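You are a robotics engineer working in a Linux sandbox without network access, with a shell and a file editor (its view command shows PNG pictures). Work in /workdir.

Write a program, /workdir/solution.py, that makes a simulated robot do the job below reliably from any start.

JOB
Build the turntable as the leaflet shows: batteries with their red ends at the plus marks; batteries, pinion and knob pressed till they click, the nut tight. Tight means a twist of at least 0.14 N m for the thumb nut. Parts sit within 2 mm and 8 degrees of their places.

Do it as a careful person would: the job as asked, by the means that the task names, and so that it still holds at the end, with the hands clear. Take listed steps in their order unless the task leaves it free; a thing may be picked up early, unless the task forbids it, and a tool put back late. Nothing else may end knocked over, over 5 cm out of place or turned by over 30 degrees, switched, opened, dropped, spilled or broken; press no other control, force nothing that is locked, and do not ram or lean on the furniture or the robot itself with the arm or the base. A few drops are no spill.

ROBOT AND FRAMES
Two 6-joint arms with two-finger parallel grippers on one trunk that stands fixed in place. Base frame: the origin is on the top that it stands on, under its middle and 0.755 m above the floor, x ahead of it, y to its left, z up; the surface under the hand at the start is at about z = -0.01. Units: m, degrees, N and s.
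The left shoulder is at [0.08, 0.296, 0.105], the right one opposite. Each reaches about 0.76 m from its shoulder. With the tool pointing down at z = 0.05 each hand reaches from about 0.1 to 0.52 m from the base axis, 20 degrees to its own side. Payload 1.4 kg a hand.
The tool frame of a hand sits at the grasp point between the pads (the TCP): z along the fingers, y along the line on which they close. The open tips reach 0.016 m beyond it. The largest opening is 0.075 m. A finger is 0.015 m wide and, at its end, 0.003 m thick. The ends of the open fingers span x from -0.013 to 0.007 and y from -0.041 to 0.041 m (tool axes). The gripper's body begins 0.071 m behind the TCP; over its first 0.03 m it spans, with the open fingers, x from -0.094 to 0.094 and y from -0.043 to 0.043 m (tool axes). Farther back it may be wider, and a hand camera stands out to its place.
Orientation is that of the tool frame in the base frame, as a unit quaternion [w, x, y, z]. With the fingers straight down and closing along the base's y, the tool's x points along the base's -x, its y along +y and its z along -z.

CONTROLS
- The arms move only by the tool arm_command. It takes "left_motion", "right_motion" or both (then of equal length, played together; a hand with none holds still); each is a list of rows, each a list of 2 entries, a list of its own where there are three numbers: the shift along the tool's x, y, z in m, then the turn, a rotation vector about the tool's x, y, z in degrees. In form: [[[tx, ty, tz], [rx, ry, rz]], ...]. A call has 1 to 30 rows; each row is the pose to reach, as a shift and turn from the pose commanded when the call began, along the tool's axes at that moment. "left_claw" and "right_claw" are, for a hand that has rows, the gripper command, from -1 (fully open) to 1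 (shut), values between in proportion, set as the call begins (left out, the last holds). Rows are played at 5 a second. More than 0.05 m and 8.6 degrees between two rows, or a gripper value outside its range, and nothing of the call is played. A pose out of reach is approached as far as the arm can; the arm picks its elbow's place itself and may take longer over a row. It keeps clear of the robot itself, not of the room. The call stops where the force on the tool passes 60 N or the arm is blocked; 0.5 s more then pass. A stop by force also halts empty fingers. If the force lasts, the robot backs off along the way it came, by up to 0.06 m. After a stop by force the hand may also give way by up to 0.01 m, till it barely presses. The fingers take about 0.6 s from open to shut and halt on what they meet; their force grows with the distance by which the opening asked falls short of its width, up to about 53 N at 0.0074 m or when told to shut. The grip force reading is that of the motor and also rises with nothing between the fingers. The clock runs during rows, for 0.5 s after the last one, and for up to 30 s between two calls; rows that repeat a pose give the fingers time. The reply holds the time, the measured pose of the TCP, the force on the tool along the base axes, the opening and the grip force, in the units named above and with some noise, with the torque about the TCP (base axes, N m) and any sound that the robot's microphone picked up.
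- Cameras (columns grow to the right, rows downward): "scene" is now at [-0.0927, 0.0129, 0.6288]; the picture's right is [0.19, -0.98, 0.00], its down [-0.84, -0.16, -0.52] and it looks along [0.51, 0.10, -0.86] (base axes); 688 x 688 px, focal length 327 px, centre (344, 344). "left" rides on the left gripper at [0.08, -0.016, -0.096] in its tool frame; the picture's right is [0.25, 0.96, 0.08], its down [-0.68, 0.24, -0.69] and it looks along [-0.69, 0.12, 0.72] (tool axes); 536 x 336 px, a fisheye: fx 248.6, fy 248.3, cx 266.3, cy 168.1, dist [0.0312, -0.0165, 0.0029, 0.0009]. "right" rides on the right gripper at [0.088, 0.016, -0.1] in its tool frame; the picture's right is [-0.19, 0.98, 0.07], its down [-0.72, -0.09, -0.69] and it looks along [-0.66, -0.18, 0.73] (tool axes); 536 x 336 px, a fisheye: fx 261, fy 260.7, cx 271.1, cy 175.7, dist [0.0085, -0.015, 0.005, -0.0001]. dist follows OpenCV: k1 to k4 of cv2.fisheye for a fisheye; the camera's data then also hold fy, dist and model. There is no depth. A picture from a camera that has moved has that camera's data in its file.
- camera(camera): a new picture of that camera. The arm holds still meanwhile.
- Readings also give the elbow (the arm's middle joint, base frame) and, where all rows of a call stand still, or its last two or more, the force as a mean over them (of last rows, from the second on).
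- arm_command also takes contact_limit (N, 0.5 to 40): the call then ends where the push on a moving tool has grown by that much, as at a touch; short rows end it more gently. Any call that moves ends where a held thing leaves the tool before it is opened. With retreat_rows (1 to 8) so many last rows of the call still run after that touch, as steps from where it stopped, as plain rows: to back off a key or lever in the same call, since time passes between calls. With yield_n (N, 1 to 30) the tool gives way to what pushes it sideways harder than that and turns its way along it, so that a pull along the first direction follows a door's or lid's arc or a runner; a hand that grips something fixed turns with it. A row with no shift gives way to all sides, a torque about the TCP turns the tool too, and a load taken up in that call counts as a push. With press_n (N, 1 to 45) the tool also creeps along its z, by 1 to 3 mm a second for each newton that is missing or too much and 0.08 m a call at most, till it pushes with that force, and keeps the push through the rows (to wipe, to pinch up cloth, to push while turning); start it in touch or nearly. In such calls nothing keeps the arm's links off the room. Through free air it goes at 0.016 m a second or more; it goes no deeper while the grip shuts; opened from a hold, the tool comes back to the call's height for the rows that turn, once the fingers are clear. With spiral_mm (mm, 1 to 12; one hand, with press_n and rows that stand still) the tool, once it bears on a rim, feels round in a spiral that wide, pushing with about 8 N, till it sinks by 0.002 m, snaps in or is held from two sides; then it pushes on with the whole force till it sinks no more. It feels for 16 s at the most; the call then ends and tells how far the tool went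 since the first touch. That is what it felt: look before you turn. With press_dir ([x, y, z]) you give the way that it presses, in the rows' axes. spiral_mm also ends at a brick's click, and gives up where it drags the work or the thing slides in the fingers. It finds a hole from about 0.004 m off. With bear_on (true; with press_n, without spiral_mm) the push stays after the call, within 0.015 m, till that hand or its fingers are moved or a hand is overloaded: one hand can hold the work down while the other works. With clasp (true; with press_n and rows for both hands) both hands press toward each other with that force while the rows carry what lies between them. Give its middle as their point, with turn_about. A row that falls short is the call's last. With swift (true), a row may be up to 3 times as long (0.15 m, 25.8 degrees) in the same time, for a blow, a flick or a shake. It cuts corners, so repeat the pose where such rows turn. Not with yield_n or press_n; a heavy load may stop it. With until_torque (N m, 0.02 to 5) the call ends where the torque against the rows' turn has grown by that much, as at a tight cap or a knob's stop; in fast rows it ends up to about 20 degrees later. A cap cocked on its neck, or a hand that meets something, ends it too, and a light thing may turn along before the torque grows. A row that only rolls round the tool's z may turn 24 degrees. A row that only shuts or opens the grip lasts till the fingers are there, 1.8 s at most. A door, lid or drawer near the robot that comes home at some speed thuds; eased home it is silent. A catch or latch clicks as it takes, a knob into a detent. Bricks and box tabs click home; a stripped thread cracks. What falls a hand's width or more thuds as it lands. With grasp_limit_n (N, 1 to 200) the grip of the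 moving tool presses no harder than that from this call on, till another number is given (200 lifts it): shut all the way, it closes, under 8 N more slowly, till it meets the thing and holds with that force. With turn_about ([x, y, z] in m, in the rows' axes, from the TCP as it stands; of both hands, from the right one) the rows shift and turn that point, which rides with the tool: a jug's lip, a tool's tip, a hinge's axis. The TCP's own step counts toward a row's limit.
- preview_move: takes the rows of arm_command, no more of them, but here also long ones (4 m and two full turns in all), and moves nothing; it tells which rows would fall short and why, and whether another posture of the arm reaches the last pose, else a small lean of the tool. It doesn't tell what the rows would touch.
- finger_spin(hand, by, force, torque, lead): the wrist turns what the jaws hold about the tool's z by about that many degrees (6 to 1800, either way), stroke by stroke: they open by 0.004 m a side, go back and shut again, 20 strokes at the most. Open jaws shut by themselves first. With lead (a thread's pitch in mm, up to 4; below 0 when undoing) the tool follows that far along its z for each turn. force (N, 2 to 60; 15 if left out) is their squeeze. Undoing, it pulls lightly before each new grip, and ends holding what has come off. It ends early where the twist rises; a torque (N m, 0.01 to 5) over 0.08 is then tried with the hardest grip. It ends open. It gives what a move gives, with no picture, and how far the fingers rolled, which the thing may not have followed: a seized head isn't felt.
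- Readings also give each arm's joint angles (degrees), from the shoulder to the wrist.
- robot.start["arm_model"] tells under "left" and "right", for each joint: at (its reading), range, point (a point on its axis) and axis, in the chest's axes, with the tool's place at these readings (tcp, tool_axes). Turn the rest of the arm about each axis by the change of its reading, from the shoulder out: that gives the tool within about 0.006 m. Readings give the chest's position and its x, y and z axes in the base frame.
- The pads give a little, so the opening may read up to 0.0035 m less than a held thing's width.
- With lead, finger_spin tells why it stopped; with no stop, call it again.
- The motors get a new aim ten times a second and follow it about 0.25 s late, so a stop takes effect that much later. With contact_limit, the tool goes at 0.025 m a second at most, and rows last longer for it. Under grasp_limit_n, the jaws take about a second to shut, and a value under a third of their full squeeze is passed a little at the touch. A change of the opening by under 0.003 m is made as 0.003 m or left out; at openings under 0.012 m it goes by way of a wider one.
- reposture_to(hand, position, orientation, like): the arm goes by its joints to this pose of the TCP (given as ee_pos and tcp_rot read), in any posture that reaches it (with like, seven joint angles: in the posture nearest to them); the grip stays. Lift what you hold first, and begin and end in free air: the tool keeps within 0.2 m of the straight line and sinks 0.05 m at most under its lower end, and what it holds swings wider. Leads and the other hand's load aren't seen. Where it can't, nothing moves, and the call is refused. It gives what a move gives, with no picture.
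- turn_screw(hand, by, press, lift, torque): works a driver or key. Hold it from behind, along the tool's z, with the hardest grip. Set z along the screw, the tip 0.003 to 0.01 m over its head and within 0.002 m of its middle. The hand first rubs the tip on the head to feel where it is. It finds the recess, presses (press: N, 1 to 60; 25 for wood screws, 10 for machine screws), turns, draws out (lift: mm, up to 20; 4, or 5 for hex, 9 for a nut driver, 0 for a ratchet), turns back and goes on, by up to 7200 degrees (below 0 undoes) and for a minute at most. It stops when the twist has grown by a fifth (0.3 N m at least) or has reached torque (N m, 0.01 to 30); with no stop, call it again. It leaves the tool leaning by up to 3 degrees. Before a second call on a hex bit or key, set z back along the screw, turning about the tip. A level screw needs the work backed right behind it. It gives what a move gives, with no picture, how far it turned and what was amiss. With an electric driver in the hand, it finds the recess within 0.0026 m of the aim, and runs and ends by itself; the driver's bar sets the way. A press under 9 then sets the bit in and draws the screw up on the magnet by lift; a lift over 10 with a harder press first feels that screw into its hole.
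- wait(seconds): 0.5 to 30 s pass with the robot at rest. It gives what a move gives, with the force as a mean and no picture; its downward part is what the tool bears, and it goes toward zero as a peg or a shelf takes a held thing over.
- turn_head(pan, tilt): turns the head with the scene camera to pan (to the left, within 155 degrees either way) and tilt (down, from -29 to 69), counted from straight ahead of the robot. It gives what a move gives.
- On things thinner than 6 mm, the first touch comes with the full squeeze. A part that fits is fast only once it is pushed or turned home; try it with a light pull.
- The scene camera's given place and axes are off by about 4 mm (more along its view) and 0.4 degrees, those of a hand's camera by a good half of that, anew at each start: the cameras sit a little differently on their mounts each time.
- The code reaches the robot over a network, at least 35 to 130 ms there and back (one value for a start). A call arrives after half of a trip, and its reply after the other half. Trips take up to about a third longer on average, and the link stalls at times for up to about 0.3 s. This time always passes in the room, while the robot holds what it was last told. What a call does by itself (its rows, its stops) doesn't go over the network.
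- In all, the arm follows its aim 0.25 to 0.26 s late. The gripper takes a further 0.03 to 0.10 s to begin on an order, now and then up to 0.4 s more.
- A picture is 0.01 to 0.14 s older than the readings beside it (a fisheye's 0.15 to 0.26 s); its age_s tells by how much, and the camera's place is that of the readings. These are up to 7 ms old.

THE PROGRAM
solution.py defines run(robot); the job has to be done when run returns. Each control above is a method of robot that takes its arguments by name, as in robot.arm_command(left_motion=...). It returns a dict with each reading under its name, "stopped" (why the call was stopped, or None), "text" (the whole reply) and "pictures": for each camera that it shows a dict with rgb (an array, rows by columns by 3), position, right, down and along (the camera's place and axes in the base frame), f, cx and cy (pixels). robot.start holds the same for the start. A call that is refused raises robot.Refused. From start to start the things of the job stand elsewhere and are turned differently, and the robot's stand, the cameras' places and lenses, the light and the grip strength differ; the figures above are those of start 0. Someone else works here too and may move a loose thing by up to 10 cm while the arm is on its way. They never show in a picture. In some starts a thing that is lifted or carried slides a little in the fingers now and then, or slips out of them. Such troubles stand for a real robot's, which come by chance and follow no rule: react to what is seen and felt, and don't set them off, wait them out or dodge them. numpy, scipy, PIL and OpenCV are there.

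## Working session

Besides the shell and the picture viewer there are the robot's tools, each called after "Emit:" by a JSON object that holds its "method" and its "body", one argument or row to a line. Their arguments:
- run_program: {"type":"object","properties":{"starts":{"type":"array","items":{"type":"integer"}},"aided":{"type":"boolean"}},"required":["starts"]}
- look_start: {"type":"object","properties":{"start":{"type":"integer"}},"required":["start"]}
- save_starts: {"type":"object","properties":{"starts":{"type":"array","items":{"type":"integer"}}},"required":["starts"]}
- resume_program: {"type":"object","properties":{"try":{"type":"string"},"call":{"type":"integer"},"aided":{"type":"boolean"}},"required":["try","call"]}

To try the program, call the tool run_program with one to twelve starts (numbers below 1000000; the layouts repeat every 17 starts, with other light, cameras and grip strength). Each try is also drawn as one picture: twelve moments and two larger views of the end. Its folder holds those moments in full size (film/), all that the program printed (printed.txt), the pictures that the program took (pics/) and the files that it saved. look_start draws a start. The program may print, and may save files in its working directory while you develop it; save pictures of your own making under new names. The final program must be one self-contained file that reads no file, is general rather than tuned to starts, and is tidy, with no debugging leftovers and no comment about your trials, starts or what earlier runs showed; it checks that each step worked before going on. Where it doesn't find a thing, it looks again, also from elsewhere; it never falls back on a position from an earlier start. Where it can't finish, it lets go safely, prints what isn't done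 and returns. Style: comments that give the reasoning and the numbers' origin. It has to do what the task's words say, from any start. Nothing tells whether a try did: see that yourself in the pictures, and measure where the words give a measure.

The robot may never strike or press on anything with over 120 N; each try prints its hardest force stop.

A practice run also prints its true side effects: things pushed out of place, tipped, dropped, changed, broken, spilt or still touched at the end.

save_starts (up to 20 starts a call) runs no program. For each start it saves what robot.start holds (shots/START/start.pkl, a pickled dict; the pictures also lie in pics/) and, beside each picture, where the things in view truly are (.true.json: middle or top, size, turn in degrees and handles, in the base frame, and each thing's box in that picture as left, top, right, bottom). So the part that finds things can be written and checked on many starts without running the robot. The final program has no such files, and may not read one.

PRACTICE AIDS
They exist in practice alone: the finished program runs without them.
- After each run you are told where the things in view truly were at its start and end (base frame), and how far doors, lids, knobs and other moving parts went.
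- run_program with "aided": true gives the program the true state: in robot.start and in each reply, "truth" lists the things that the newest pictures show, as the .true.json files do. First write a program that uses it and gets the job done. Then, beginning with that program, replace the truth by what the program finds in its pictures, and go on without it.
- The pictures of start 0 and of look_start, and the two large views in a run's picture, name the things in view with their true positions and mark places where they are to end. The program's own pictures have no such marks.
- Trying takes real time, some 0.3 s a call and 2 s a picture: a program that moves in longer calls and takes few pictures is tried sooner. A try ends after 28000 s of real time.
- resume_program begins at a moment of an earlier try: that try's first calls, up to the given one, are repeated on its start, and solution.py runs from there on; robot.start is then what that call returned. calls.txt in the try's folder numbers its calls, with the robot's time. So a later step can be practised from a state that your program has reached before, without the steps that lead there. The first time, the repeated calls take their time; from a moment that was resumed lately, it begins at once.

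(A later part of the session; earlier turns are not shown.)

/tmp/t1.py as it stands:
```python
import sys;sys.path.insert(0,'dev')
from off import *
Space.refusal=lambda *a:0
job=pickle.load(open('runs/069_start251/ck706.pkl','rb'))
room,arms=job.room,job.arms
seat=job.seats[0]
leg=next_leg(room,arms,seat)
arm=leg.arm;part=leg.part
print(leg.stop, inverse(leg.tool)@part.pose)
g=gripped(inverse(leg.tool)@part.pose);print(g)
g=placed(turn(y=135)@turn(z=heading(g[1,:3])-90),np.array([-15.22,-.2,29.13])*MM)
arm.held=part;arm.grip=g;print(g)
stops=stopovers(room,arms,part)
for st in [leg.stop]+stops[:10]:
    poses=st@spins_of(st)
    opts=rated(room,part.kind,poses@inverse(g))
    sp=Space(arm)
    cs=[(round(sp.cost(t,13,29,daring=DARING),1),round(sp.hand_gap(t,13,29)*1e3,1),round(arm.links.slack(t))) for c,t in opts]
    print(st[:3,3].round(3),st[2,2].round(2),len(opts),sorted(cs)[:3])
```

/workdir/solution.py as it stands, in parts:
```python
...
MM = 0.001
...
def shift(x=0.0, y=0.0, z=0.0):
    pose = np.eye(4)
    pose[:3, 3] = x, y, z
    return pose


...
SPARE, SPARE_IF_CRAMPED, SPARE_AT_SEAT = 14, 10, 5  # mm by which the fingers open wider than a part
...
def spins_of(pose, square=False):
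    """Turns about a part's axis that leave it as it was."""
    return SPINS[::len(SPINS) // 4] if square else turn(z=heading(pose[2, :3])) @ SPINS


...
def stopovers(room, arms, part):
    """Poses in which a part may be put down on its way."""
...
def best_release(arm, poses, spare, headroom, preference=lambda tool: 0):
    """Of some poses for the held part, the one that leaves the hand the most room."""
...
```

```bash
cd /workdir && sed -n 1484,1868p runs/069_start262/log.txt | grep -c preview; sed -n 1484,1868p runs/069_start262/log.txt | grep -v "preview" | grep -v "^ *#\|^way\|^ *true" | cut -c1-170 | head -40; grep -n "lying" src/20_solids.py src/30_picture.py | head; grep -n "eye" src/30_picture.py src/20_solids.py | head -20
```

```text
143
CHECKPOINT ball post 851 t 1044.5 cpu 190 21:54:33
plan ball post [149.84 238.75  21.98] 1 inf []
plan ball post [149.84 238.75  21.98] 1.3 14.7 [[150.0, 239.0, -0.0], (0, 12.0, 30.0), [197.0, 261.0, 7.0]]
first grasp 10.5 z [ 0.04  0.27 -0.96] y [ 0.66 -0.73 -0.17] 30
loose ball post [-2.31 -0.43  0.21] [-0.15  0.52  0.01] 0.93 58 mark 0.85
loose ball post [ 0.47 -0.43  0.35] [-0.1   0.21  0.02] 0.87 68 mark 0.77
cramp 5.8 3.9 1.8
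at grasp [-0.08 -0.22  1.64  0.21  0.18  0.06] 0.0
slid? 0.68 47 [-0.11  0.01  0.21 -0.01  0.32 -0.  ]
load ball post [-6.97  0.25 38.88] [ 0.21 -0.   -0.98] [0.77 0.25 0.2  0.1  0.3  0.  ] 0.67 48
release 0.5 [-38.3  -12.51 136.99  64.22   8.05 -45.15]
slid? 0.65 37 [0. 0. 0. 0. 0. 0.]
load ball post [-7.07  0.02 38.94] [ 0.21 -0.   -0.98] [0.86 0.02 0.12 0.03 0.12 0.  ] 0.65 37
housing [ 1.08  1.79  0.61  0.07 -0.49  0.27] 0.88 448
housing [-0.96 -0.65  0.08  0.16  0.15 -0.24] 0.76 540
slid? 0.55 51 [-0.36 -0.13  0.59 -0.04  0.5  -0.  ]
load ball post [-6.45  0.08 39.06] [ 0.21 -0.   -0.98] [0.23 0.08 0.13 0.05 0.04 0.  ] 0.53 49
PECK hover [2.05 0.59 4.14]
housing [ 0.26 -0.7  -0.01 -0.07 -0.08 -0.09] 0.75 544
slid? 0.47 43 [-2.32  0.31  1.26  0.11  3.88 -0.  ]
load ball post [-6.33 -0.05 39.13] [ 0.21  0.   -0.98] [ 0.09 -0.05  0.08 -0.04  0.13 -0.  ] 0.33 39
PECK [0. 0.] [ 0.37 -0.09 -4.52] 2.7 [-1.3  0.1  3. ]
housing [-0.04 -0.19  0.02 -0.02 -0.07  0.03] 0.76 547
slid? 0.42 33 [0. 0. 0. 0. 0. 0.]
load ball post [-6.93  0.11 38.9 ] [ 0.21  0.   -0.98] [ 0.73  0.11  0.19 -0.    0.02  0.  ] 0.42 33
LOWER [ 0.51 -0.82 -2.15] 3.4 [-1.2 -0.8  4.6]
PRESS False
housing [-0.73  0.96 -0.08  0.07  0.21 -0.14] 0.78 529
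SEAT ball post [0.28 0.17 0.01] [-0.26  0.26 -0.  ] 0.91 45
CHECKPOINT platter 1119 t 1218.2 cpu 222 21:58:10
src/20_solids.py:20:    def cast(self, eye, rays, lying):
src/20_solids.py:40:        shades = self.shades[[1, 0, 2]] if lying and self.mirrors else self.shades
src/20_solids.py:85:    def cast(self, eye, rays, lying):
src/30_picture.py:24:        self.pose, self.eye, self.hand = pose, pose[:3, 3], hand
src/30_picture.py:32:        points = (points - self.eye) @ self.pose[:3, :3]
src/30_picture.py:55:        depth, _ = cast_rays([self.hand], self.eye, self.rays(pixels).reshape(-1, 3))
src/30_picture.py:92:        eye = apply(inverse(pose), picture.eye)
src/30_picture.py:93:        spacing = step_px * length(eye) / picture.focal[0]
src/30_picture.py:94:        parts = [(*solid.outline(eye, spacing), solid.mirrors) for solid in solids if solid.outlined]
src/30_picture.py:107:        depth, colours = cast_rays([(solids, pose), *others], picture.eye, rays.reshape(-1, 3))
src/30_picture.py:109:        behind = np.minimum(depth[1], depth[2]) - length(apply(pose, points) - picture.eye)
src/30_picture.py:160:        return np.array([(self.moves(nudged(pose, 0.01 * axis)) - here) / 0.01 for axis in np.eye(6)]).T
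src/30_picture.py:206:    return about(picture.eye, swing(before, after)) @ pose
src/20_solids.py:20:    def cast(self, eye, rays, lying):
src/20_solids.py:22:        eye = eye - self.centre
src/20_solids.py:24:        b = rays[:, :2] @ eye[:2]
src/20_solids.py:25:        c = eye[:2] @ eye[:2]
src/20_solids.py:31:                z = eye[2] + t * rays[:, 2]
src/20_solids.py:34:        if not self.bottom < eye[2] < self.top:
src/20_solids.py:35:            t = (np.clip(eye[2], self.bottom, self.top) - eye[2]) / (rays[:, 2] + 1e-12)
src/20_solids.py:43:    def outline(self, eye, spacing):
src/20_solids.py:51:        toward = (eye - self.centre)[:2]
src/20_solids.py:79:        self.bounds = np.r_[self.planes, np.c_[np.eye(3), -self.high], np.c_[-np.eye(3), self.low]]
```

```bash
cd /workdir && cat >> /tmp/t1.py <<'E'
poses=leg.stop@spins_of(leg.stop)
print('fallback',best_release(arm, shift(z=10 * MM) @ poses, SPARE, 0)[:3,3])
print(len(stopovers(room,arms,part)))
E
python /tmp/t1.py | tail -2; tail -1 /tmp/off.log; cat dev/stub; dev/stub "'069_start251/ck706.pkl',troubles=6,left=3"; cat solution.py | head
```

```text
fallback [ 0.16 -0.05  0.  ]
72
release 5.5 [-51.18  45.09  82.82  76.38 -39.13  54.43]
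#!/bin/bash
# stub "args for dev_run"
printf "import sys;sys.path.insert(0,'/workdir/dev');import lib\ndef run(robot): lib.dev_run(robot,$1)\n" > /workdir/solution.py
import sys;sys.path.insert(0,'/workdir/dev');import lib
def run(robot): lib.dev_run(robot,'069_start251/ck706.pkl',troubles=6,left=3)
```

Emit:
{"method": "resume_program", "body": {
  "try": "069_start251",
  "call": 706,
  "aided": true
}}

```text
start 251: the program ran to its end; ended at 1075 s after 83 calls; force stops 0; side effects: none; picture: runs/070_start251/film.png
truly, at the start (base frame, m): motor middle [0.344, -0.035, 0.01], turned -77.0 degrees; blue gear middle [0.128, 0.507, 0.001], turned -66.0 degrees; yellow gear middle [0.205, 0.004, 0.001], turned 178.0 degrees; red gear middle [0.345, 0.389, 0.011], turned 173.0 degrees; ball post middle [0.244, 0.319, 0.025], turned -162.0 degrees; ball post middle [0.265, 0.433, 0.025], turned -9.0 degrees; ball post middle [0.226, 0.475, 0.001], turned -97.0 degrees; ball post middle [0.222, 0.509, 0.016], turned 165.0 degrees; platter middle [0.369, -0.355, 0.014], turned 26.0 degrees; pinion middle [0.384, -0.019, 0.0], turned -105.0 degrees; battery middle [0.52, -0.041, 0.01], turned -46.0 degrees; battery middle [0.383, -0.105, 0.001], turned -101.0 degrees; battery middle [0.437, -0.096, 0.009], turned 4.0 degrees; thumb nut middle [0.272, -0.438, 0.01], turned -63.0 degrees; speed knob middle [0.147, -0.314, 0.003], turned 89.0 degrees; turntable housing middle [0.341, 0.149, 0.045], turned -96.0 degrees
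truly, at the end (base frame, m): motor middle [0.379, 0.196, 0.025], turned -88.0 degrees; blue gear middle [0.39, 0.171, 0.039], turned -167.0 degrees; yellow gear middle [0.377, 0.145, 0.045], turned -147.0 degrees; red gear middle [0.341, 0.149, 0.056], turned 59.0 degrees; ball post middle [0.413, 0.204, 0.031], turned 143.0 degrees; ball post middle [0.4, 0.08, 0.031], turned -69.0 degrees; ball post middle [0.282, 0.218, 0.031], turned -82.0 degrees; ball post middle [0.268, 0.095, 0.031], turned 68.0 degrees; platter middle [0.369, -0.355, 0.014], turned 26.0 degrees; pinion middle [0.379, 0.196, 0.037], turned -112.0 degrees; battery middle [0.263, 0.157, 0.02], turned -96.0 degrees; battery middle [0.289, 0.155, 0.02], turned -96.0 degrees; battery middle [0.315, 0.152, 0.02], turned -96.0 degrees; thumb nut middle [0.272, -0.438, 0.01], turned -63.0 degrees; speed knob middle [0.147, -0.314, 0.003], turned 89.0 degrees; turntable housing middle [0.341, 0.149, 0.045], turned -96.0 degrees
The ball post is in its place.
ended Halt('enough')
```

```bash
cd /workdir && cp -r src dev/src_v16 && dev/fat "troubles=14" && wc -l solution.py && df -h /workdir | tail -1
```

```text
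2638 solution.py
/dev/vda        252G  9.7G   72G  12% /
```

Emit:
{"method": "run_program", "body": {
  "starts": [266,267,268,235,236,305,256,278,289,291,292,296]
}}

```text
start 266: the program ran to its end; ended at 1296 s after 983 calls; force stops 0; side effects: none; picture: runs/071_start266/film.png
truly, at the start (base frame, m): motor middle [0.18, -0.161, 0.02], turned -18.0 degrees; blue gear middle [0.262, 0.625, 0.011], turned -67.0 degrees; yellow gear middle [0.268, 0.348, 0.011], turned 95.0 degrees; red gear middle [0.265, 0.42, 0.013], turned -42.0 degrees; ball post middle [0.225, 0.36, 0.027], turned -55.0 degrees; ball post middle [0.165, 0.234, 0.018], turned 6.0 degrees; ball post middle [0.204, 0.435, 0.027], turned -119.0 degrees; ball post middle [0.128, 0.497, 0.018], turned -37.0 degrees; platter middle [0.421, -0.343, 0.015], turned 143.0 degrees; pinion middle [0.248, 0.02, 0.001], turned 7.0 degrees; battery middle [0.353, -0.021, 0.002], turned -10.0 degrees; battery middle [0.478, -0.056, 0.011], turned -147.0 degrees; battery middle [0.42, -0.04, 0.011], turned -111.0 degrees; thumb nut middle [0.189, -0.283, 0.012], turned 87.0 degrees; speed knob middle [0.164, -0.339, 0.012], turned -121.0 degrees; turntable housing middle [0.298, 0.167, 0.047], turned -92.0 degrees
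truly, at the end (base frame, m): ball post middle [0.365, 0.227, 0.033], turned 52.0 degrees; ball post middle [0.233, 0.23, 0.033], turned -127.0 degrees; platter middle [0.298, 0.166, 0.067], turned 152.0 degrees; battery middle [0.22, 0.169, 0.021], turned -92.0 degrees; battery middle [0.246, 0.168, 0.021], turned -91.0 degrees; thumb nut middle [0.298, 0.167, 0.086], turned -15.0 degrees; speed knob middle [0.211, 0.08, 0.054], turned -78.0 degrees; turntable leaflet middle [0.429, 0.483, 0.137], turned -92.0 degrees; turntable housing middle [0.298, 0.167, 0.047], turned -92.0 degrees; blue backdrop board middle [0.346, 0.122, 0.005], turned -92.0 degrees; carton leaflet middle [0.227, -0.323, -0.207], turned 178.0 degrees
The battery has clicked home.
The battery has clicked home.
The battery has clicked home.
Trying again, as there is no free way for the hand.
Trying again, as the motor isn't where it was.
The motor is in its place.
The pinion has clicked home.
The blue gear is in its place.
The yellow gear is in its place.
The red gear is in its place.
The ball post is in its place.
The ball post is in its place.
The ball post is in its place.
The ball post is in its place.
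The platter is in its place.
The speed knob has clicked home.
The nut holds a twist that reads 0.37 N m.
The thumb nut is in its place.
built

start 267: the program ran to its end; ended at 1625 s after 1101 calls; force stops 0; side effects: none; picture: runs/071_start267/film.png
truly, at the start (base frame, m): motor middle [0.232, 0.018, 0.008], turned -53.0 degrees; blue gear middle [0.25, 0.589, 0.008], turned 155.0 degrees; yellow gear middle [0.21, 0.385, 0.008], turned -78.0 degrees; red gear middle [0.248, 0.45, 0.01], turned -14.0 degrees; ball post middle [0.118, 0.183, 0.0], turned -95.0 degrees; ball post middle [0.229, 0.511, 0.024], turned 20.0 degrees; ball post middle [0.173, 0.447, 0.024], turned 170.0 degrees; ball post middle [0.175, 0.542, 0.024], turned 88.0 degrees; platter middle [0.334, -0.337, 0.012], turned -12.0 degrees; pinion middle [0.153, -0.024, -0.002], turned 144.0 degrees; battery middle [0.438, -0.131, 0.008], turned 113.0 degrees; battery middle [0.297, -0.059, -0.001], turned 17.0 degrees; battery middle [0.4, -0.035, 0.008], turned 85.0 degrees; thumb nut middle [0.119, -0.354, 0.008], turned 0.0 degrees; speed knob middle [0.161, -0.237, 0.009], turned 60.0 degrees; turntable leaflet middle [0.406, 0.506, 0.133], turned -93.0 degrees
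truly, at the end (base frame, m): ball post middle [0.198, 0.133, 0.03], turned -15.0 degrees; platter middle [0.268, 0.191, 0.064], turned 152.0 degrees; battery middle [0.19, 0.195, 0.018], turned -92.0 degrees; thumb nut middle [0.268, 0.192, 0.083], turned -180.0 degrees; speed knob middle [0.179, 0.107, 0.051], turned 171.0 degrees; turntable leaflet middle [0.406, 0.506, 0.133], turned -93.0 degrees; turntable housing middle [0.268, 0.192, 0.044], turned -93.0 degrees; blue backdrop board middle [0.315, 0.146, 0.001], turned -93.0 degrees
The battery has clicked home.
The battery has clicked home.
The battery has clicked home.
The motor is in its place.
The pinion has clicked home.
The blue gear is in its place.
The yellow gear is in its place.
The red gear is in its place.
The ball post is in its place.
The ball post is in its place.
The ball post is in its place.
Trying again, as the ball post leaves the hand less room than it seemed.
The ball post is in its place.
The platter is in its place.
The speed knob has clicked home.
Trying again, as the thumb nut isn't where it was.
The nut holds a twist that reads 0.38 N m.
The thumb nut is in its place.
built

start 268: the program ran to its end; ended at 1181 s after 751 calls; force stops 0; side effects: none; picture: runs/071_start268/film.png
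truly, at the start (base frame, m): motor middle [0.344, -0.035, 0.01], turned -77.0 degrees; blue gear middle [0.128, 0.507, 0.001], turned -66.0 degrees; red gear middle [0.345, 0.389, 0.011], turned 173.0 degrees; ball post middle [0.244, 0.319, 0.025], turned -162.0 degrees; ball post middle [0.265, 0.433, 0.025], turned -9.0 degrees; ball post middle [0.217, 0.475, 0.001], turned -96.0 degrees; ball post middle [0.222, 0.509, 0.016], turned 165.0 degrees; platter middle [0.369, -0.355, 0.014], turned 26.0 degrees; pinion middle [0.384, -0.019, 0.0], turned -105.0 degrees; battery middle [0.52, -0.041, 0.01], turned -46.0 degrees; battery middle [0.383, -0.105, 0.001], turned -101.0 degrees; battery middle [0.437, -0.096, 0.009], turned 4.0 degrees; thumb nut middle [0.272, -0.438, 0.01], turned -63.0 degrees; speed knob middle [0.148, -0.315, 0.003], turned 85.0 degrees; turntable housing middle [0.341, 0.149, 0.045], turned -96.0 degrees; blue backdrop board middle [0.386, 0.101, 0.003], turned -96.0 degrees
truly, at the end (base frame, m): motor middle [0.378, 0.195, 0.025], turned -81.0 degrees; blue gear middle [0.389, 0.171, 0.039], turned -169.0 degrees; yellow gear middle [0.354, 0.128, 0.018], turned -7.0 degrees; red gear middle [0.345, 0.39, 0.011], turned 173.0 degrees; ball post middle [0.244, 0.319, 0.025], turned -162.0 degrees; ball post middle [0.265, 0.433, 0.025], turned -9.0 degrees; ball post middle [0.217, 0.475, 0.001], turned -96.0 degrees; ball post middle [0.222, 0.509, 0.016], turned 165.0 degrees; platter middle [0.369, -0.355, 0.014], turned 27.0 degrees; pinion middle [0.378, 0.195, 0.037], turned -41.0 degrees; battery middle [0.263, 0.157, 0.02], turned -96.0 degrees; battery middle [0.315, 0.151, 0.02], turned -96.0 degrees; battery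 middle [0.289, 0.154, 0.021], turned -96.0 degrees; thumb nut middle [0.272, -0.438, 0.01], turned -63.0 degrees; speed knob middle [0.148, -0.315, 0.003], turned 85.0 degrees; pair of orange shorts middle [0.214, 0.92, 0.192], its own corners (two of the hem, then the upper outer ends) [[0.174, 0.935, 0.16], [0.165, 0.816, 0.16], [0.272, 0.794, 0.163], [0.313, 0.931, 0.161]], the middle of its top edge [0.228, 0.841, 0.16], 18% lying open
The battery has clicked home.
The battery has clicked home.
Trying again, as the battery isn't where it was.
The battery has clicked home.
The motor is in its place.
The pinion has clicked home.
The blue gear is in its place.
Trying again, as the hand doesn't get down to the yellow gear.
Trying again, as the yellow gear isn't where it was.
ended Defeat("a yellow gear isn't to be seen")

start 235: the program ran to its end; ended at 1391 s after 995 calls; force stops 0; side effects: none; picture: runs/071_start235/film.png
truly, at the start (base frame, m): motor middle [0.153, -0.14, 0.018], turned 164.0 degrees; blue gear middle [0.307, 0.362, 0.009], turned 53.0 degrees; yellow gear middle [0.286, 0.58, 0.009], turned 109.0 degrees; red gear middle [0.303, 0.449, 0.01], turned 132.0 degrees; ball post middle [0.224, 0.37, 0.025], turned 99.0 degrees; ball post middle [0.251, 0.431, 0.025], turned 46.0 degrees; ball post middle [0.219, 0.465, 0.025], turned 19.0 degrees; ball post middle [0.138, 0.56, 0.016], turned 92.0 degrees; platter middle [0.377, -0.33, 0.013], turned -20.0 degrees; pinion middle [0.28, -0.067, -0.001], turned 178.0 degrees; battery middle [0.477, 0.066, 0.009], turned 91.0 degrees; battery middle [0.364, -0.066, 0.0], turned -42.0 degrees; battery middle [0.378, 0.02, 0.0], turned 170.0 degrees; thumb nut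 middle [0.2, -0.378, 0.009], turned -56.0 degrees; speed knob middle [0.159, -0.264, 0.01], turned -146.0 degrees; blue backdrop board middle [0.348, 0.154, 0.002], turned -94.0 degrees
truly, at the end (base frame, m): ball post middle [0.239, 0.268, 0.031], turned 6.0 degrees; platter middle [0.3, 0.2, 0.065], turned -118.0 degrees; battery middle [0.223, 0.207, 0.019], turned -94.0 degrees; thumb nut middle [0.3, 0.201, 0.084], turned 167.0 degrees; speed knob middle [0.21, 0.119, 0.052], turned -12.0 degrees; turntable leaflet middle [0.448, 0.511, 0.134], turned -94.0 degrees; turntable housing middle [0.3, 0.201, 0.045], turned -94.0 degrees; blue backdrop board middle [0.348, 0.154, 0.002], turned -94.0 degrees
The battery has clicked home.
The battery has clicked home.
The battery has clicked home.
The motor is in its place.
The pinion has clicked home.
The blue gear is in its place.
The yellow gear is in its place.
The red gear is in its place.
The ball post is in its place.
The ball post is in its place.
The ball post is in its place.
The ball post is in its place.
The platter is in its place.
The speed knob has clicked home.
Trying again, as the thumb nut isn't where it was.
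The nut holds a twist that reads 0.36 N m.
The thumb nut is in its place.
built

start 236: the program ran to its end; ended at 1346 s after 966 calls; force stops 0; side effects: none; picture: runs/071_start236/film.png
truly, at the start (base frame, m): motor middle [0.298, 0.035, 0.01], turned 68.0 degrees; blue gear middle [0.072, 0.583, 0.001], turned -70.0 degrees; yellow gear middle [0.236, 0.394, 0.01], turned 74.0 degrees; red gear middle [0.243, 0.458, 0.012], turned 129.0 degrees; ball post middle [0.182, 0.376, 0.026], turned 33.0 degrees; ball post middle [0.16, 0.412, 0.026], turned 126.0 degrees; ball post middle [0.149, 0.451, 0.026], turned 88.0 degrees; ball post middle [0.221, 0.578, 0.026], turned 123.0 degrees; platter middle [0.421, -0.283, 0.014], turned 73.0 degrees; pinion middle [0.188, -0.034, 0.0], turned -94.0 degrees; battery middle [0.459, 0.073, 0.01], turned -25.0 degrees; battery middle [0.162, 0.053, 0.001], turned -78.0 degrees; battery middle [0.378, 0.009, 0.001], turned -6.0 degrees; thumb nut middle [0.22, -0.346, 0.011], turned -86.0 degrees; speed knob middle [0.251, 0.029, 0.002], turned 50.0 degrees; turntable leaflet middle [0.384, 0.547, 0.136], turned -86.0 degrees
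truly, at the end (base frame, m): ball post middle [0.213, 0.279, 0.032], turned 88.0 degrees; platter middle [0.282, 0.22, 0.066], turned -111.0 degrees; battery middle [0.23, 0.218, 0.021], turned -87.0 degrees; thumb nut middle [0.282, 0.221, 0.086], turned 126.0 degrees; speed knob middle [0.203, 0.128, 0.053], turned 49.0 degrees; turntable leaflet middle [0.384, 0.547, 0.136], turned -86.0 degrees; turntable housing middle [0.282, 0.221, 0.046], turned -87.0 degrees; blue backdrop board middle [0.334, 0.18, 0.004], turned -86.0 degrees; carton leaflet middle [0.255, -0.275, -0.208], turned -176.0 degrees
Trying again, as the battery isn't where it was.
The battery has clicked home.
The battery has clicked home.
The battery has clicked home.
The motor is in its place.
The pinion has clicked home.
The blue gear is in its place.
The yellow gear is in its place.
The red gear is in its place.
The ball post is in its place.
The ball post is in its place.
The ball post is in its place.
The ball post is in its place.
The platter is in its place.
The speed knob has clicked home.
The nut holds a twist that reads 0.39 N m.
The thumb nut is in its place.
built

start 305: the program ran to its end; ended at 1428 s after 1002 calls; force stops 0; side effects: none; picture: runs/071_start305/film.png
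truly, at the start (base frame, m): motor middle [0.122, -0.14, 0.011], turned -82.0 degrees; blue gear middle [0.124, 0.512, 0.002], turned 112.0 degrees; yellow gear middle [0.291, 0.332, 0.011], turned 89.0 degrees; red gear middle [0.291, 0.421, 0.013], turned -47.0 degrees; ball post middle [0.228, 0.37, 0.027], turned -102.0 degrees; ball post middle [0.248, 0.401, 0.027], turned 25.0 degrees; ball post middle [0.232, 0.443, 0.027], turned 29.0 degrees; ball post middle [0.315, 0.598, 0.027], turned 172.0 degrees; platter middle [0.392, -0.334, 0.015], turned -38.0 degrees; pinion middle [0.219, 0.015, 0.001], turned 175.0 degrees; battery middle [0.411, -0.169, 0.011], turned -72.0 degrees; battery middle [0.453, -0.029, 0.011], turned 65.0 degrees; battery middle [0.461, -0.151, 0.011], turned -167.0 degrees; thumb nut middle [0.211, -0.286, 0.012], turned -65.0 degrees; speed knob middle [0.197, -0.325, 0.012], turned -69.0 degrees; turntable housing middle [0.302, 0.17, 0.047], turned -93.0 degrees
truly, at the end (base frame, m): ball post middle [0.238, 0.235, 0.033], turned -140.0 degrees; platter middle [0.302, 0.169, 0.067], turned 153.0 degrees; thumb nut middle [0.302, 0.17, 0.087], turned -177.0 degrees; speed knob middle [0.214, 0.085, 0.054], turned 55.0 degrees; turntable leaflet middle [0.439, 0.484, 0.137], turned -93.0 degrees; turntable housing middle [0.302, 0.17, 0.047], turned -93.0 degrees; blue backdrop board middle [0.35, 0.125, 0.005], turned -93.0 degrees
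The battery has clicked home.
The battery has clicked home.
The battery has clicked home.
The motor is in its place.
The pinion has clicked home.
The blue gear is in its place.
The yellow gear is in its place.
The red gear is in its place.
The ball post is in its place.
The ball post is in its place.
The ball post is in its place.
The ball post is in its place.
The platter is in its place.
The speed knob has clicked home.
The nut holds a twist that reads 0.40 N m.
The thumb nut is in its place.
built

start 256: the program ran to its end; ended at 1420 s after 1002 calls; force stops 0; side effects: none; picture: runs/071_start256/film.png
truly, at the start (base frame, m): motor middle [0.222, -0.169, 0.017], turned -23.0 degrees; blue gear middle [0.302, 0.289, 0.008], turned 42.0 degrees; yellow gear middle [0.295, 0.52, 0.008], turned 59.0 degrees; red gear middle [0.312, 0.416, 0.01], turned 83.0 degrees; ball post middle [0.241, 0.299, 0.024], turned -21.0 degrees; ball post middle [0.234, 0.343, 0.024], turned 42.0 degrees; ball post middle [0.211, 0.423, 0.024], turned -79.0 degrees; ball post middle [0.16, 0.507, 0.015], turned 77.0 degrees; platter middle [0.431, -0.347, 0.012], turned 42.0 degrees; pinion middle [0.35, -0.031, -0.002], turned 134.0 degrees; battery middle [0.303, -0.424, 0.008], turned 150.0 degrees; battery middle [0.207, -0.356, 0.008], turned -78.0 degrees; battery middle [0.377, -0.17, 0.008], turned -55.0 degrees; thumb nut middle [0.284, -0.314, 0.009], turned 37.0 degrees; speed knob middle [0.247, -0.445, 0.009], turned -131.0 degrees; turntable housing middle [0.33, 0.136, 0.044], turned -90.0 degrees
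truly, at the end (base frame, m): platter middle [0.33, 0.136, 0.064], turned 155.0 degrees; thumb nut middle [0.33, 0.137, 0.084], turned -102.0 degrees; speed knob middle [0.245, 0.048, 0.051], turned -38.0 degrees; turntable leaflet middle [0.455, 0.455, 0.134], turned -90.0 degrees; turntable housing middle [0.33, 0.137, 0.044], turned -90.0 degrees; blue backdrop board middle [0.38, 0.093, 0.002], turned -90.0 degrees
The battery has clicked home.
The battery has clicked home.
The battery has clicked home.
The motor is in its place.
Trying again, as the pinion isn't where it was.
The pinion has clicked home.
The blue gear is in its place.
The yellow gear is in its place.
The red gear is in its place.
The ball post is in its place.
The ball post is in its place.
The ball post is in its place.
The ball post is in its place.
The platter is in its place.
The speed knob has clicked home.
The nut holds a twist that reads 0.40 N m.
The thumb nut is in its place.
built

start 278: the program ran to its end; ended at 1526 s after 1085 calls; force stops 0; side effects: none; picture: runs/071_start278/film.png
truly, at the start (base frame, m): motor middle [0.216, 0.027, 0.007], turned 94.0 degrees; blue gear middle [0.259, 0.613, 0.007], turned 42.0 degrees; yellow gear middle [0.293, 0.357, 0.007], turned -92.0 degrees; red gear middle [0.279, 0.456, 0.009], turned 46.0 degrees; ball post middle [0.191, 0.237, 0.023], turned 133.0 degrees; ball post middle [0.188, 0.439, 0.023], turned -144.0 degrees; ball post middle [0.189, 0.394, 0.023], turned -131.0 degrees; ball post middle [0.186, 0.559, 0.023], turned 111.0 degrees; platter middle [0.448, -0.3, 0.011], turned 122.0 degrees; pinion middle [0.16, -0.129, -0.003], turned 19.0 degrees; battery middle [0.395, -0.056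, -0.002], turned 148.0 degrees; battery middle [0.194, -0.298, 0.006], turned 172.0 degrees; battery middle [0.51, 0.019, 0.007], turned 11.0 degrees; thumb nut middle [0.279, -0.349, 0.007], turned 161.0 degrees; speed knob middle [0.473, -0.023, 0.008], turned 135.0 degrees; blue backdrop board middle [0.363, 0.152, 0.0], turned -89.0 degrees
truly, at the end (base frame, m): ball post middle [0.379, 0.133, 0.029], turned -94.0 degrees; ball post middle [0.244, 0.254, 0.029], turned 29.0 degrees; platter middle [0.312, 0.193, 0.063], turned -25.0 degrees; battery middle [0.234, 0.191, 0.017], turned -88.0 degrees; thumb nut middle [0.312, 0.193, 0.082], turned 32.0 degrees; speed knob middle [0.23, 0.102, 0.05], turned 90.0 degrees; turntable leaflet middle [0.427, 0.516, 0.133], turned -89.0 degrees; turntable housing middle [0.312, 0.193, 0.043], turned -89.0 degrees; blue backdrop board middle [0.363, 0.152, 0.0], turned -89.0 degrees
The battery has clicked home.
The battery has clicked home.
The battery has clicked home.
Trying again, as the motor isn't where it was.
The motor is in its place.
The pinion has clicked home.
The blue gear is in its place.
The yellow gear is in its place.
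The red gear is in its place.
The ball post is in its place.
The ball post is in its place.
The ball post is in its place.
The ball post is in its place.
The platter is in its place.
The speed knob has clicked home.
The nut holds a twist that reads 0.38 N m.
The thumb nut is in its place.
built

start 289: the simulator could not run this start; take another

start 291: the program ran to its end; ended at 2560 s after 1910 calls; force stops 0; side effects: spin nut is still touched; picture: runs/071_start291/film.png
truly, at the start (base frame, m): motor middle [0.292, 0.034, 0.012], turned 138.0 degrees; blue gear middle [0.018, 0.524, 0.003], turned -24.0 degrees; yellow gear middle [0.238, 0.374, 0.012], turned 179.0 degrees; red gear middle [0.237, 0.462, 0.013], turned 143.0 degrees; ball post middle [0.173, 0.408, 0.028], turned 10.0 degrees; ball post middle [0.146, 0.425, 0.028], turned 131.0 degrees; ball post middle [0.138, 0.506, 0.028], turned 140.0 degrees; ball post middle [0.223, 0.602, 0.028], turned -10.0 degrees; platter middle [0.374, -0.292, 0.016], turned 16.0 degrees; pinion middle [0.206, 0.001, 0.002], turned -163.0 degrees; battery middle [0.467, -0.15, 0.012], turned 152.0 degrees; battery middle [0.161, 0.015, 0.003], turned 70.0 degrees; battery middle [0.476, -0.03, 0.012], turned 36.0 degrees; thumb nut middle [0.186, -0.272, 0.01], turned 133.0 degrees; speed knob middle [0.313, -0.132, 0.013], turned -165.0 degrees; turntable leaflet middle [0.372, 0.552, 0.137], turned -85.0 degrees
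truly, at the end (base frame, m): motor middle [0.304, 0.275, 0.027], turned 134.0 degrees; ball post middle [0.337, 0.289, 0.034], turned -30.0 degrees; ball post middle [0.347, 0.166, 0.034], turned 104.0 degrees; ball post middle [0.206, 0.278, 0.034], turned -55.0 degrees; platter middle [0.277, 0.221, 0.068], turned 157.0 degrees; battery middle [0.225, 0.218, 0.022], turned -85.0 degrees; thumb nut middle [0.278, 0.221, 0.098], turned 56.0 degrees; speed knob middle [0.2, 0.126, 0.055], turned 101.0 degrees; turntable housing middle [0.277, 0.222, 0.048], turned -85.0 degrees; blue backdrop board middle [0.33, 0.184, 0.005], turned -85.0 degrees; turntable leaflet middle [0.372, 0.552, 0.137], turned -85.0 degrees; carton leaflet middle [0.259, -0.272, -0.207], turned -175.0 degrees
The battery has clicked home.
The battery has clicked home.
The battery has clicked home.
The motor is in its place.
The pinion has clicked home.
The blue gear is in its place.
The yellow gear is in its place.
Trying again, as the red gear isn't where it was.
The red gear is in its place.
The ball post is in its place.
The ball post is in its place.
The ball post is in its place.
The ball post is in its place.
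The platter is in its place.
The speed knob has clicked home.
Trying again, as the thumb nut isn't between the fingers.
Trying again, as stopped in row 5 (right hand): the held thing left the tool; the commanded pose is now the measured one.
Trying again, as the thumb nut has slipped out of the fingers.
Trying again, as the thumb nut doesn't find its seat.
Trying again, as the thumb nut doesn't find its seat.
Trying again, as the thumb nut doesn't find its seat.
Trying again, as the thumb nut doesn't find its seat.
Trying again, as the thumb nut doesn't find its seat.
Trying again, as the thumb nut doesn't find its seat.
Trying again, as the thumb nut doesn't find its seat.
Trying again, as the thumb nut doesn't find its seat.
Trying again, as the thumb nut doesn't find its seat.
Trying again, as the thumb nut doesn't find its seat.
Trying again, as the thumb nut doesn't find its seat.
ended Halt('troubles')

start 292: the simulator could not run this start; take another

start 296: the simulator could not run this start; take another
```

```bash
cd /workdir && W=200 dev/odd 071 | grep -A22 "start268" | head -14; W=200 dev/odd 071 | grep -A22 "start291" | head -16
```

```text
== 071_start268
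yellow gear 1 0.56; ends-0.4/1.0 ends-0.4/1.0 ends-0.9/1.0
battery #144 m.97 m.94 g g g rel0.0 down6.4 m.65 load0.75
battery #220 m.8 m.76 g rel5.2 P1 low7.5 <snap F20.9> load0.70 hous0.82
battery #257 m.08 TROUBLE the battery isn't where it was
pinion #381 m.64 m.6 NOTE felt 1.1 3.5 g rel0.5 P3 low1.3 <snap F9.6> load0.46 hous0.81
yellow gear #468 m.52 m.52 g g g TROUBLE the hand doesn't get down to the yellow gear
yellow gear #489 m.58 m.53 g g g rel0.2 P1 low8.5 low8.4 low8.4 low8.4 low8.4 SEAT0.0/0.16 TROUBLE the yellow gear isn't where it was yellow gear 0 0.33; yellow gear 1 0.36; yellow gear 2 0.27; yellow
CHECKPOINT yellow gear 489 t 696.4 cpu 113 23:00:34
== 071_start278
battery #160 m.9 m.9 g g rel4.7 <snap F4.8> P1 low2.0 load0.56 hous0.78
battery #236 m.87 m.93 g rel3.4 <snap F2.5> P1 low1.7 load0.71 hous0.81
battery #300 m.9 m.92 g rel2.8 <snap F4.7> P1 low0.4 load0.51 hous0.76
motor #336 m.02 TROUBLE the motor isn't where it was
== 071_start291
motor #300 m.85 m.55 g g g rel0.2 P1 low-0.4 SEAT0.1/0.9 load0.72 hous0.78
pinion #345 m.79 m.66 NOTE felt 1.4 3.5 g rel1.4 P1 low1.9 <snap F10.6> load0.60 hous0.75
red gear #451 m.01 TROUBLE the red gear isn't where it was
speed knob #721 m.99 m.98 NOTE felt 0.5 3.7 g rel0.1 P1 low1.4 <snap F21.5> load0.93 hous0.54
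thumb nut #766 m.79 m.83 g TROUBLE the thumb nut isn't between the fingers
thumb nut #817 m.9 m.92 g TROUBLE stopped in row 5 (right hand): the held thing left the tool; the commanded pose is TROUBLE the thumb nut has slipped out of the fingers
thumb nut #891 m.95 m.84 g rel0.4 P20 TROUBLE the thumb nut doesn't find its seat rel0.0 down3.6 m.73 load0.82 hous0.75
thumb nut #987 m.82 m.59 g rel0.4 P20 TROUBLE the thumb nut doesn't find its seat rel0.0 down3.6 m.76 load0.80 hous0.75
thumb nut #1081 m.81 m.83 g rel0.5 P20 TROUBLE the thumb nut doesn't find its seat rel0.0 down4.2 m.7 load0.80 hous0.75
thumb nut #1174 m.85 m.62 g g rel0.4 P20 TROUBLE the thumb nut doesn't find its seat rel0.0 down3.6 m.71 load0.85 hous0.74
thumb nut #1274 m.81 m.69 g rel0.5 P20 TROUBLE the thumb nut doesn't find its seat rel0.1 down2.8 m.73 load0.75 hous0.74
thumb nut #1368 m.82 m.83 g rel0.4 P20 TROUBLE the thumb nut doesn't find its seat rel0.0 down3.1 m.58 load0.84 hous0.75
thumb nut #1461 m.82 m.68 g rel0.4 P20 TROUBLE the thumb nut doesn't find its seat rel0.0 down3.3 m.76 load0.82 hous0.73
thumb nut #1555 m.85 m.62 g rel0.5 P20 TROUBLE the thumb nut doesn't find its seat rel0.2 down3.4 m.65 load0.81 hous0.75
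thumb nut #1649 m.9 m.63 g rel0.4 P20 TROUBLE the thumb nut doesn't find its seat rel0.0 down3.6 m.67 load0.86 hous0.75
```

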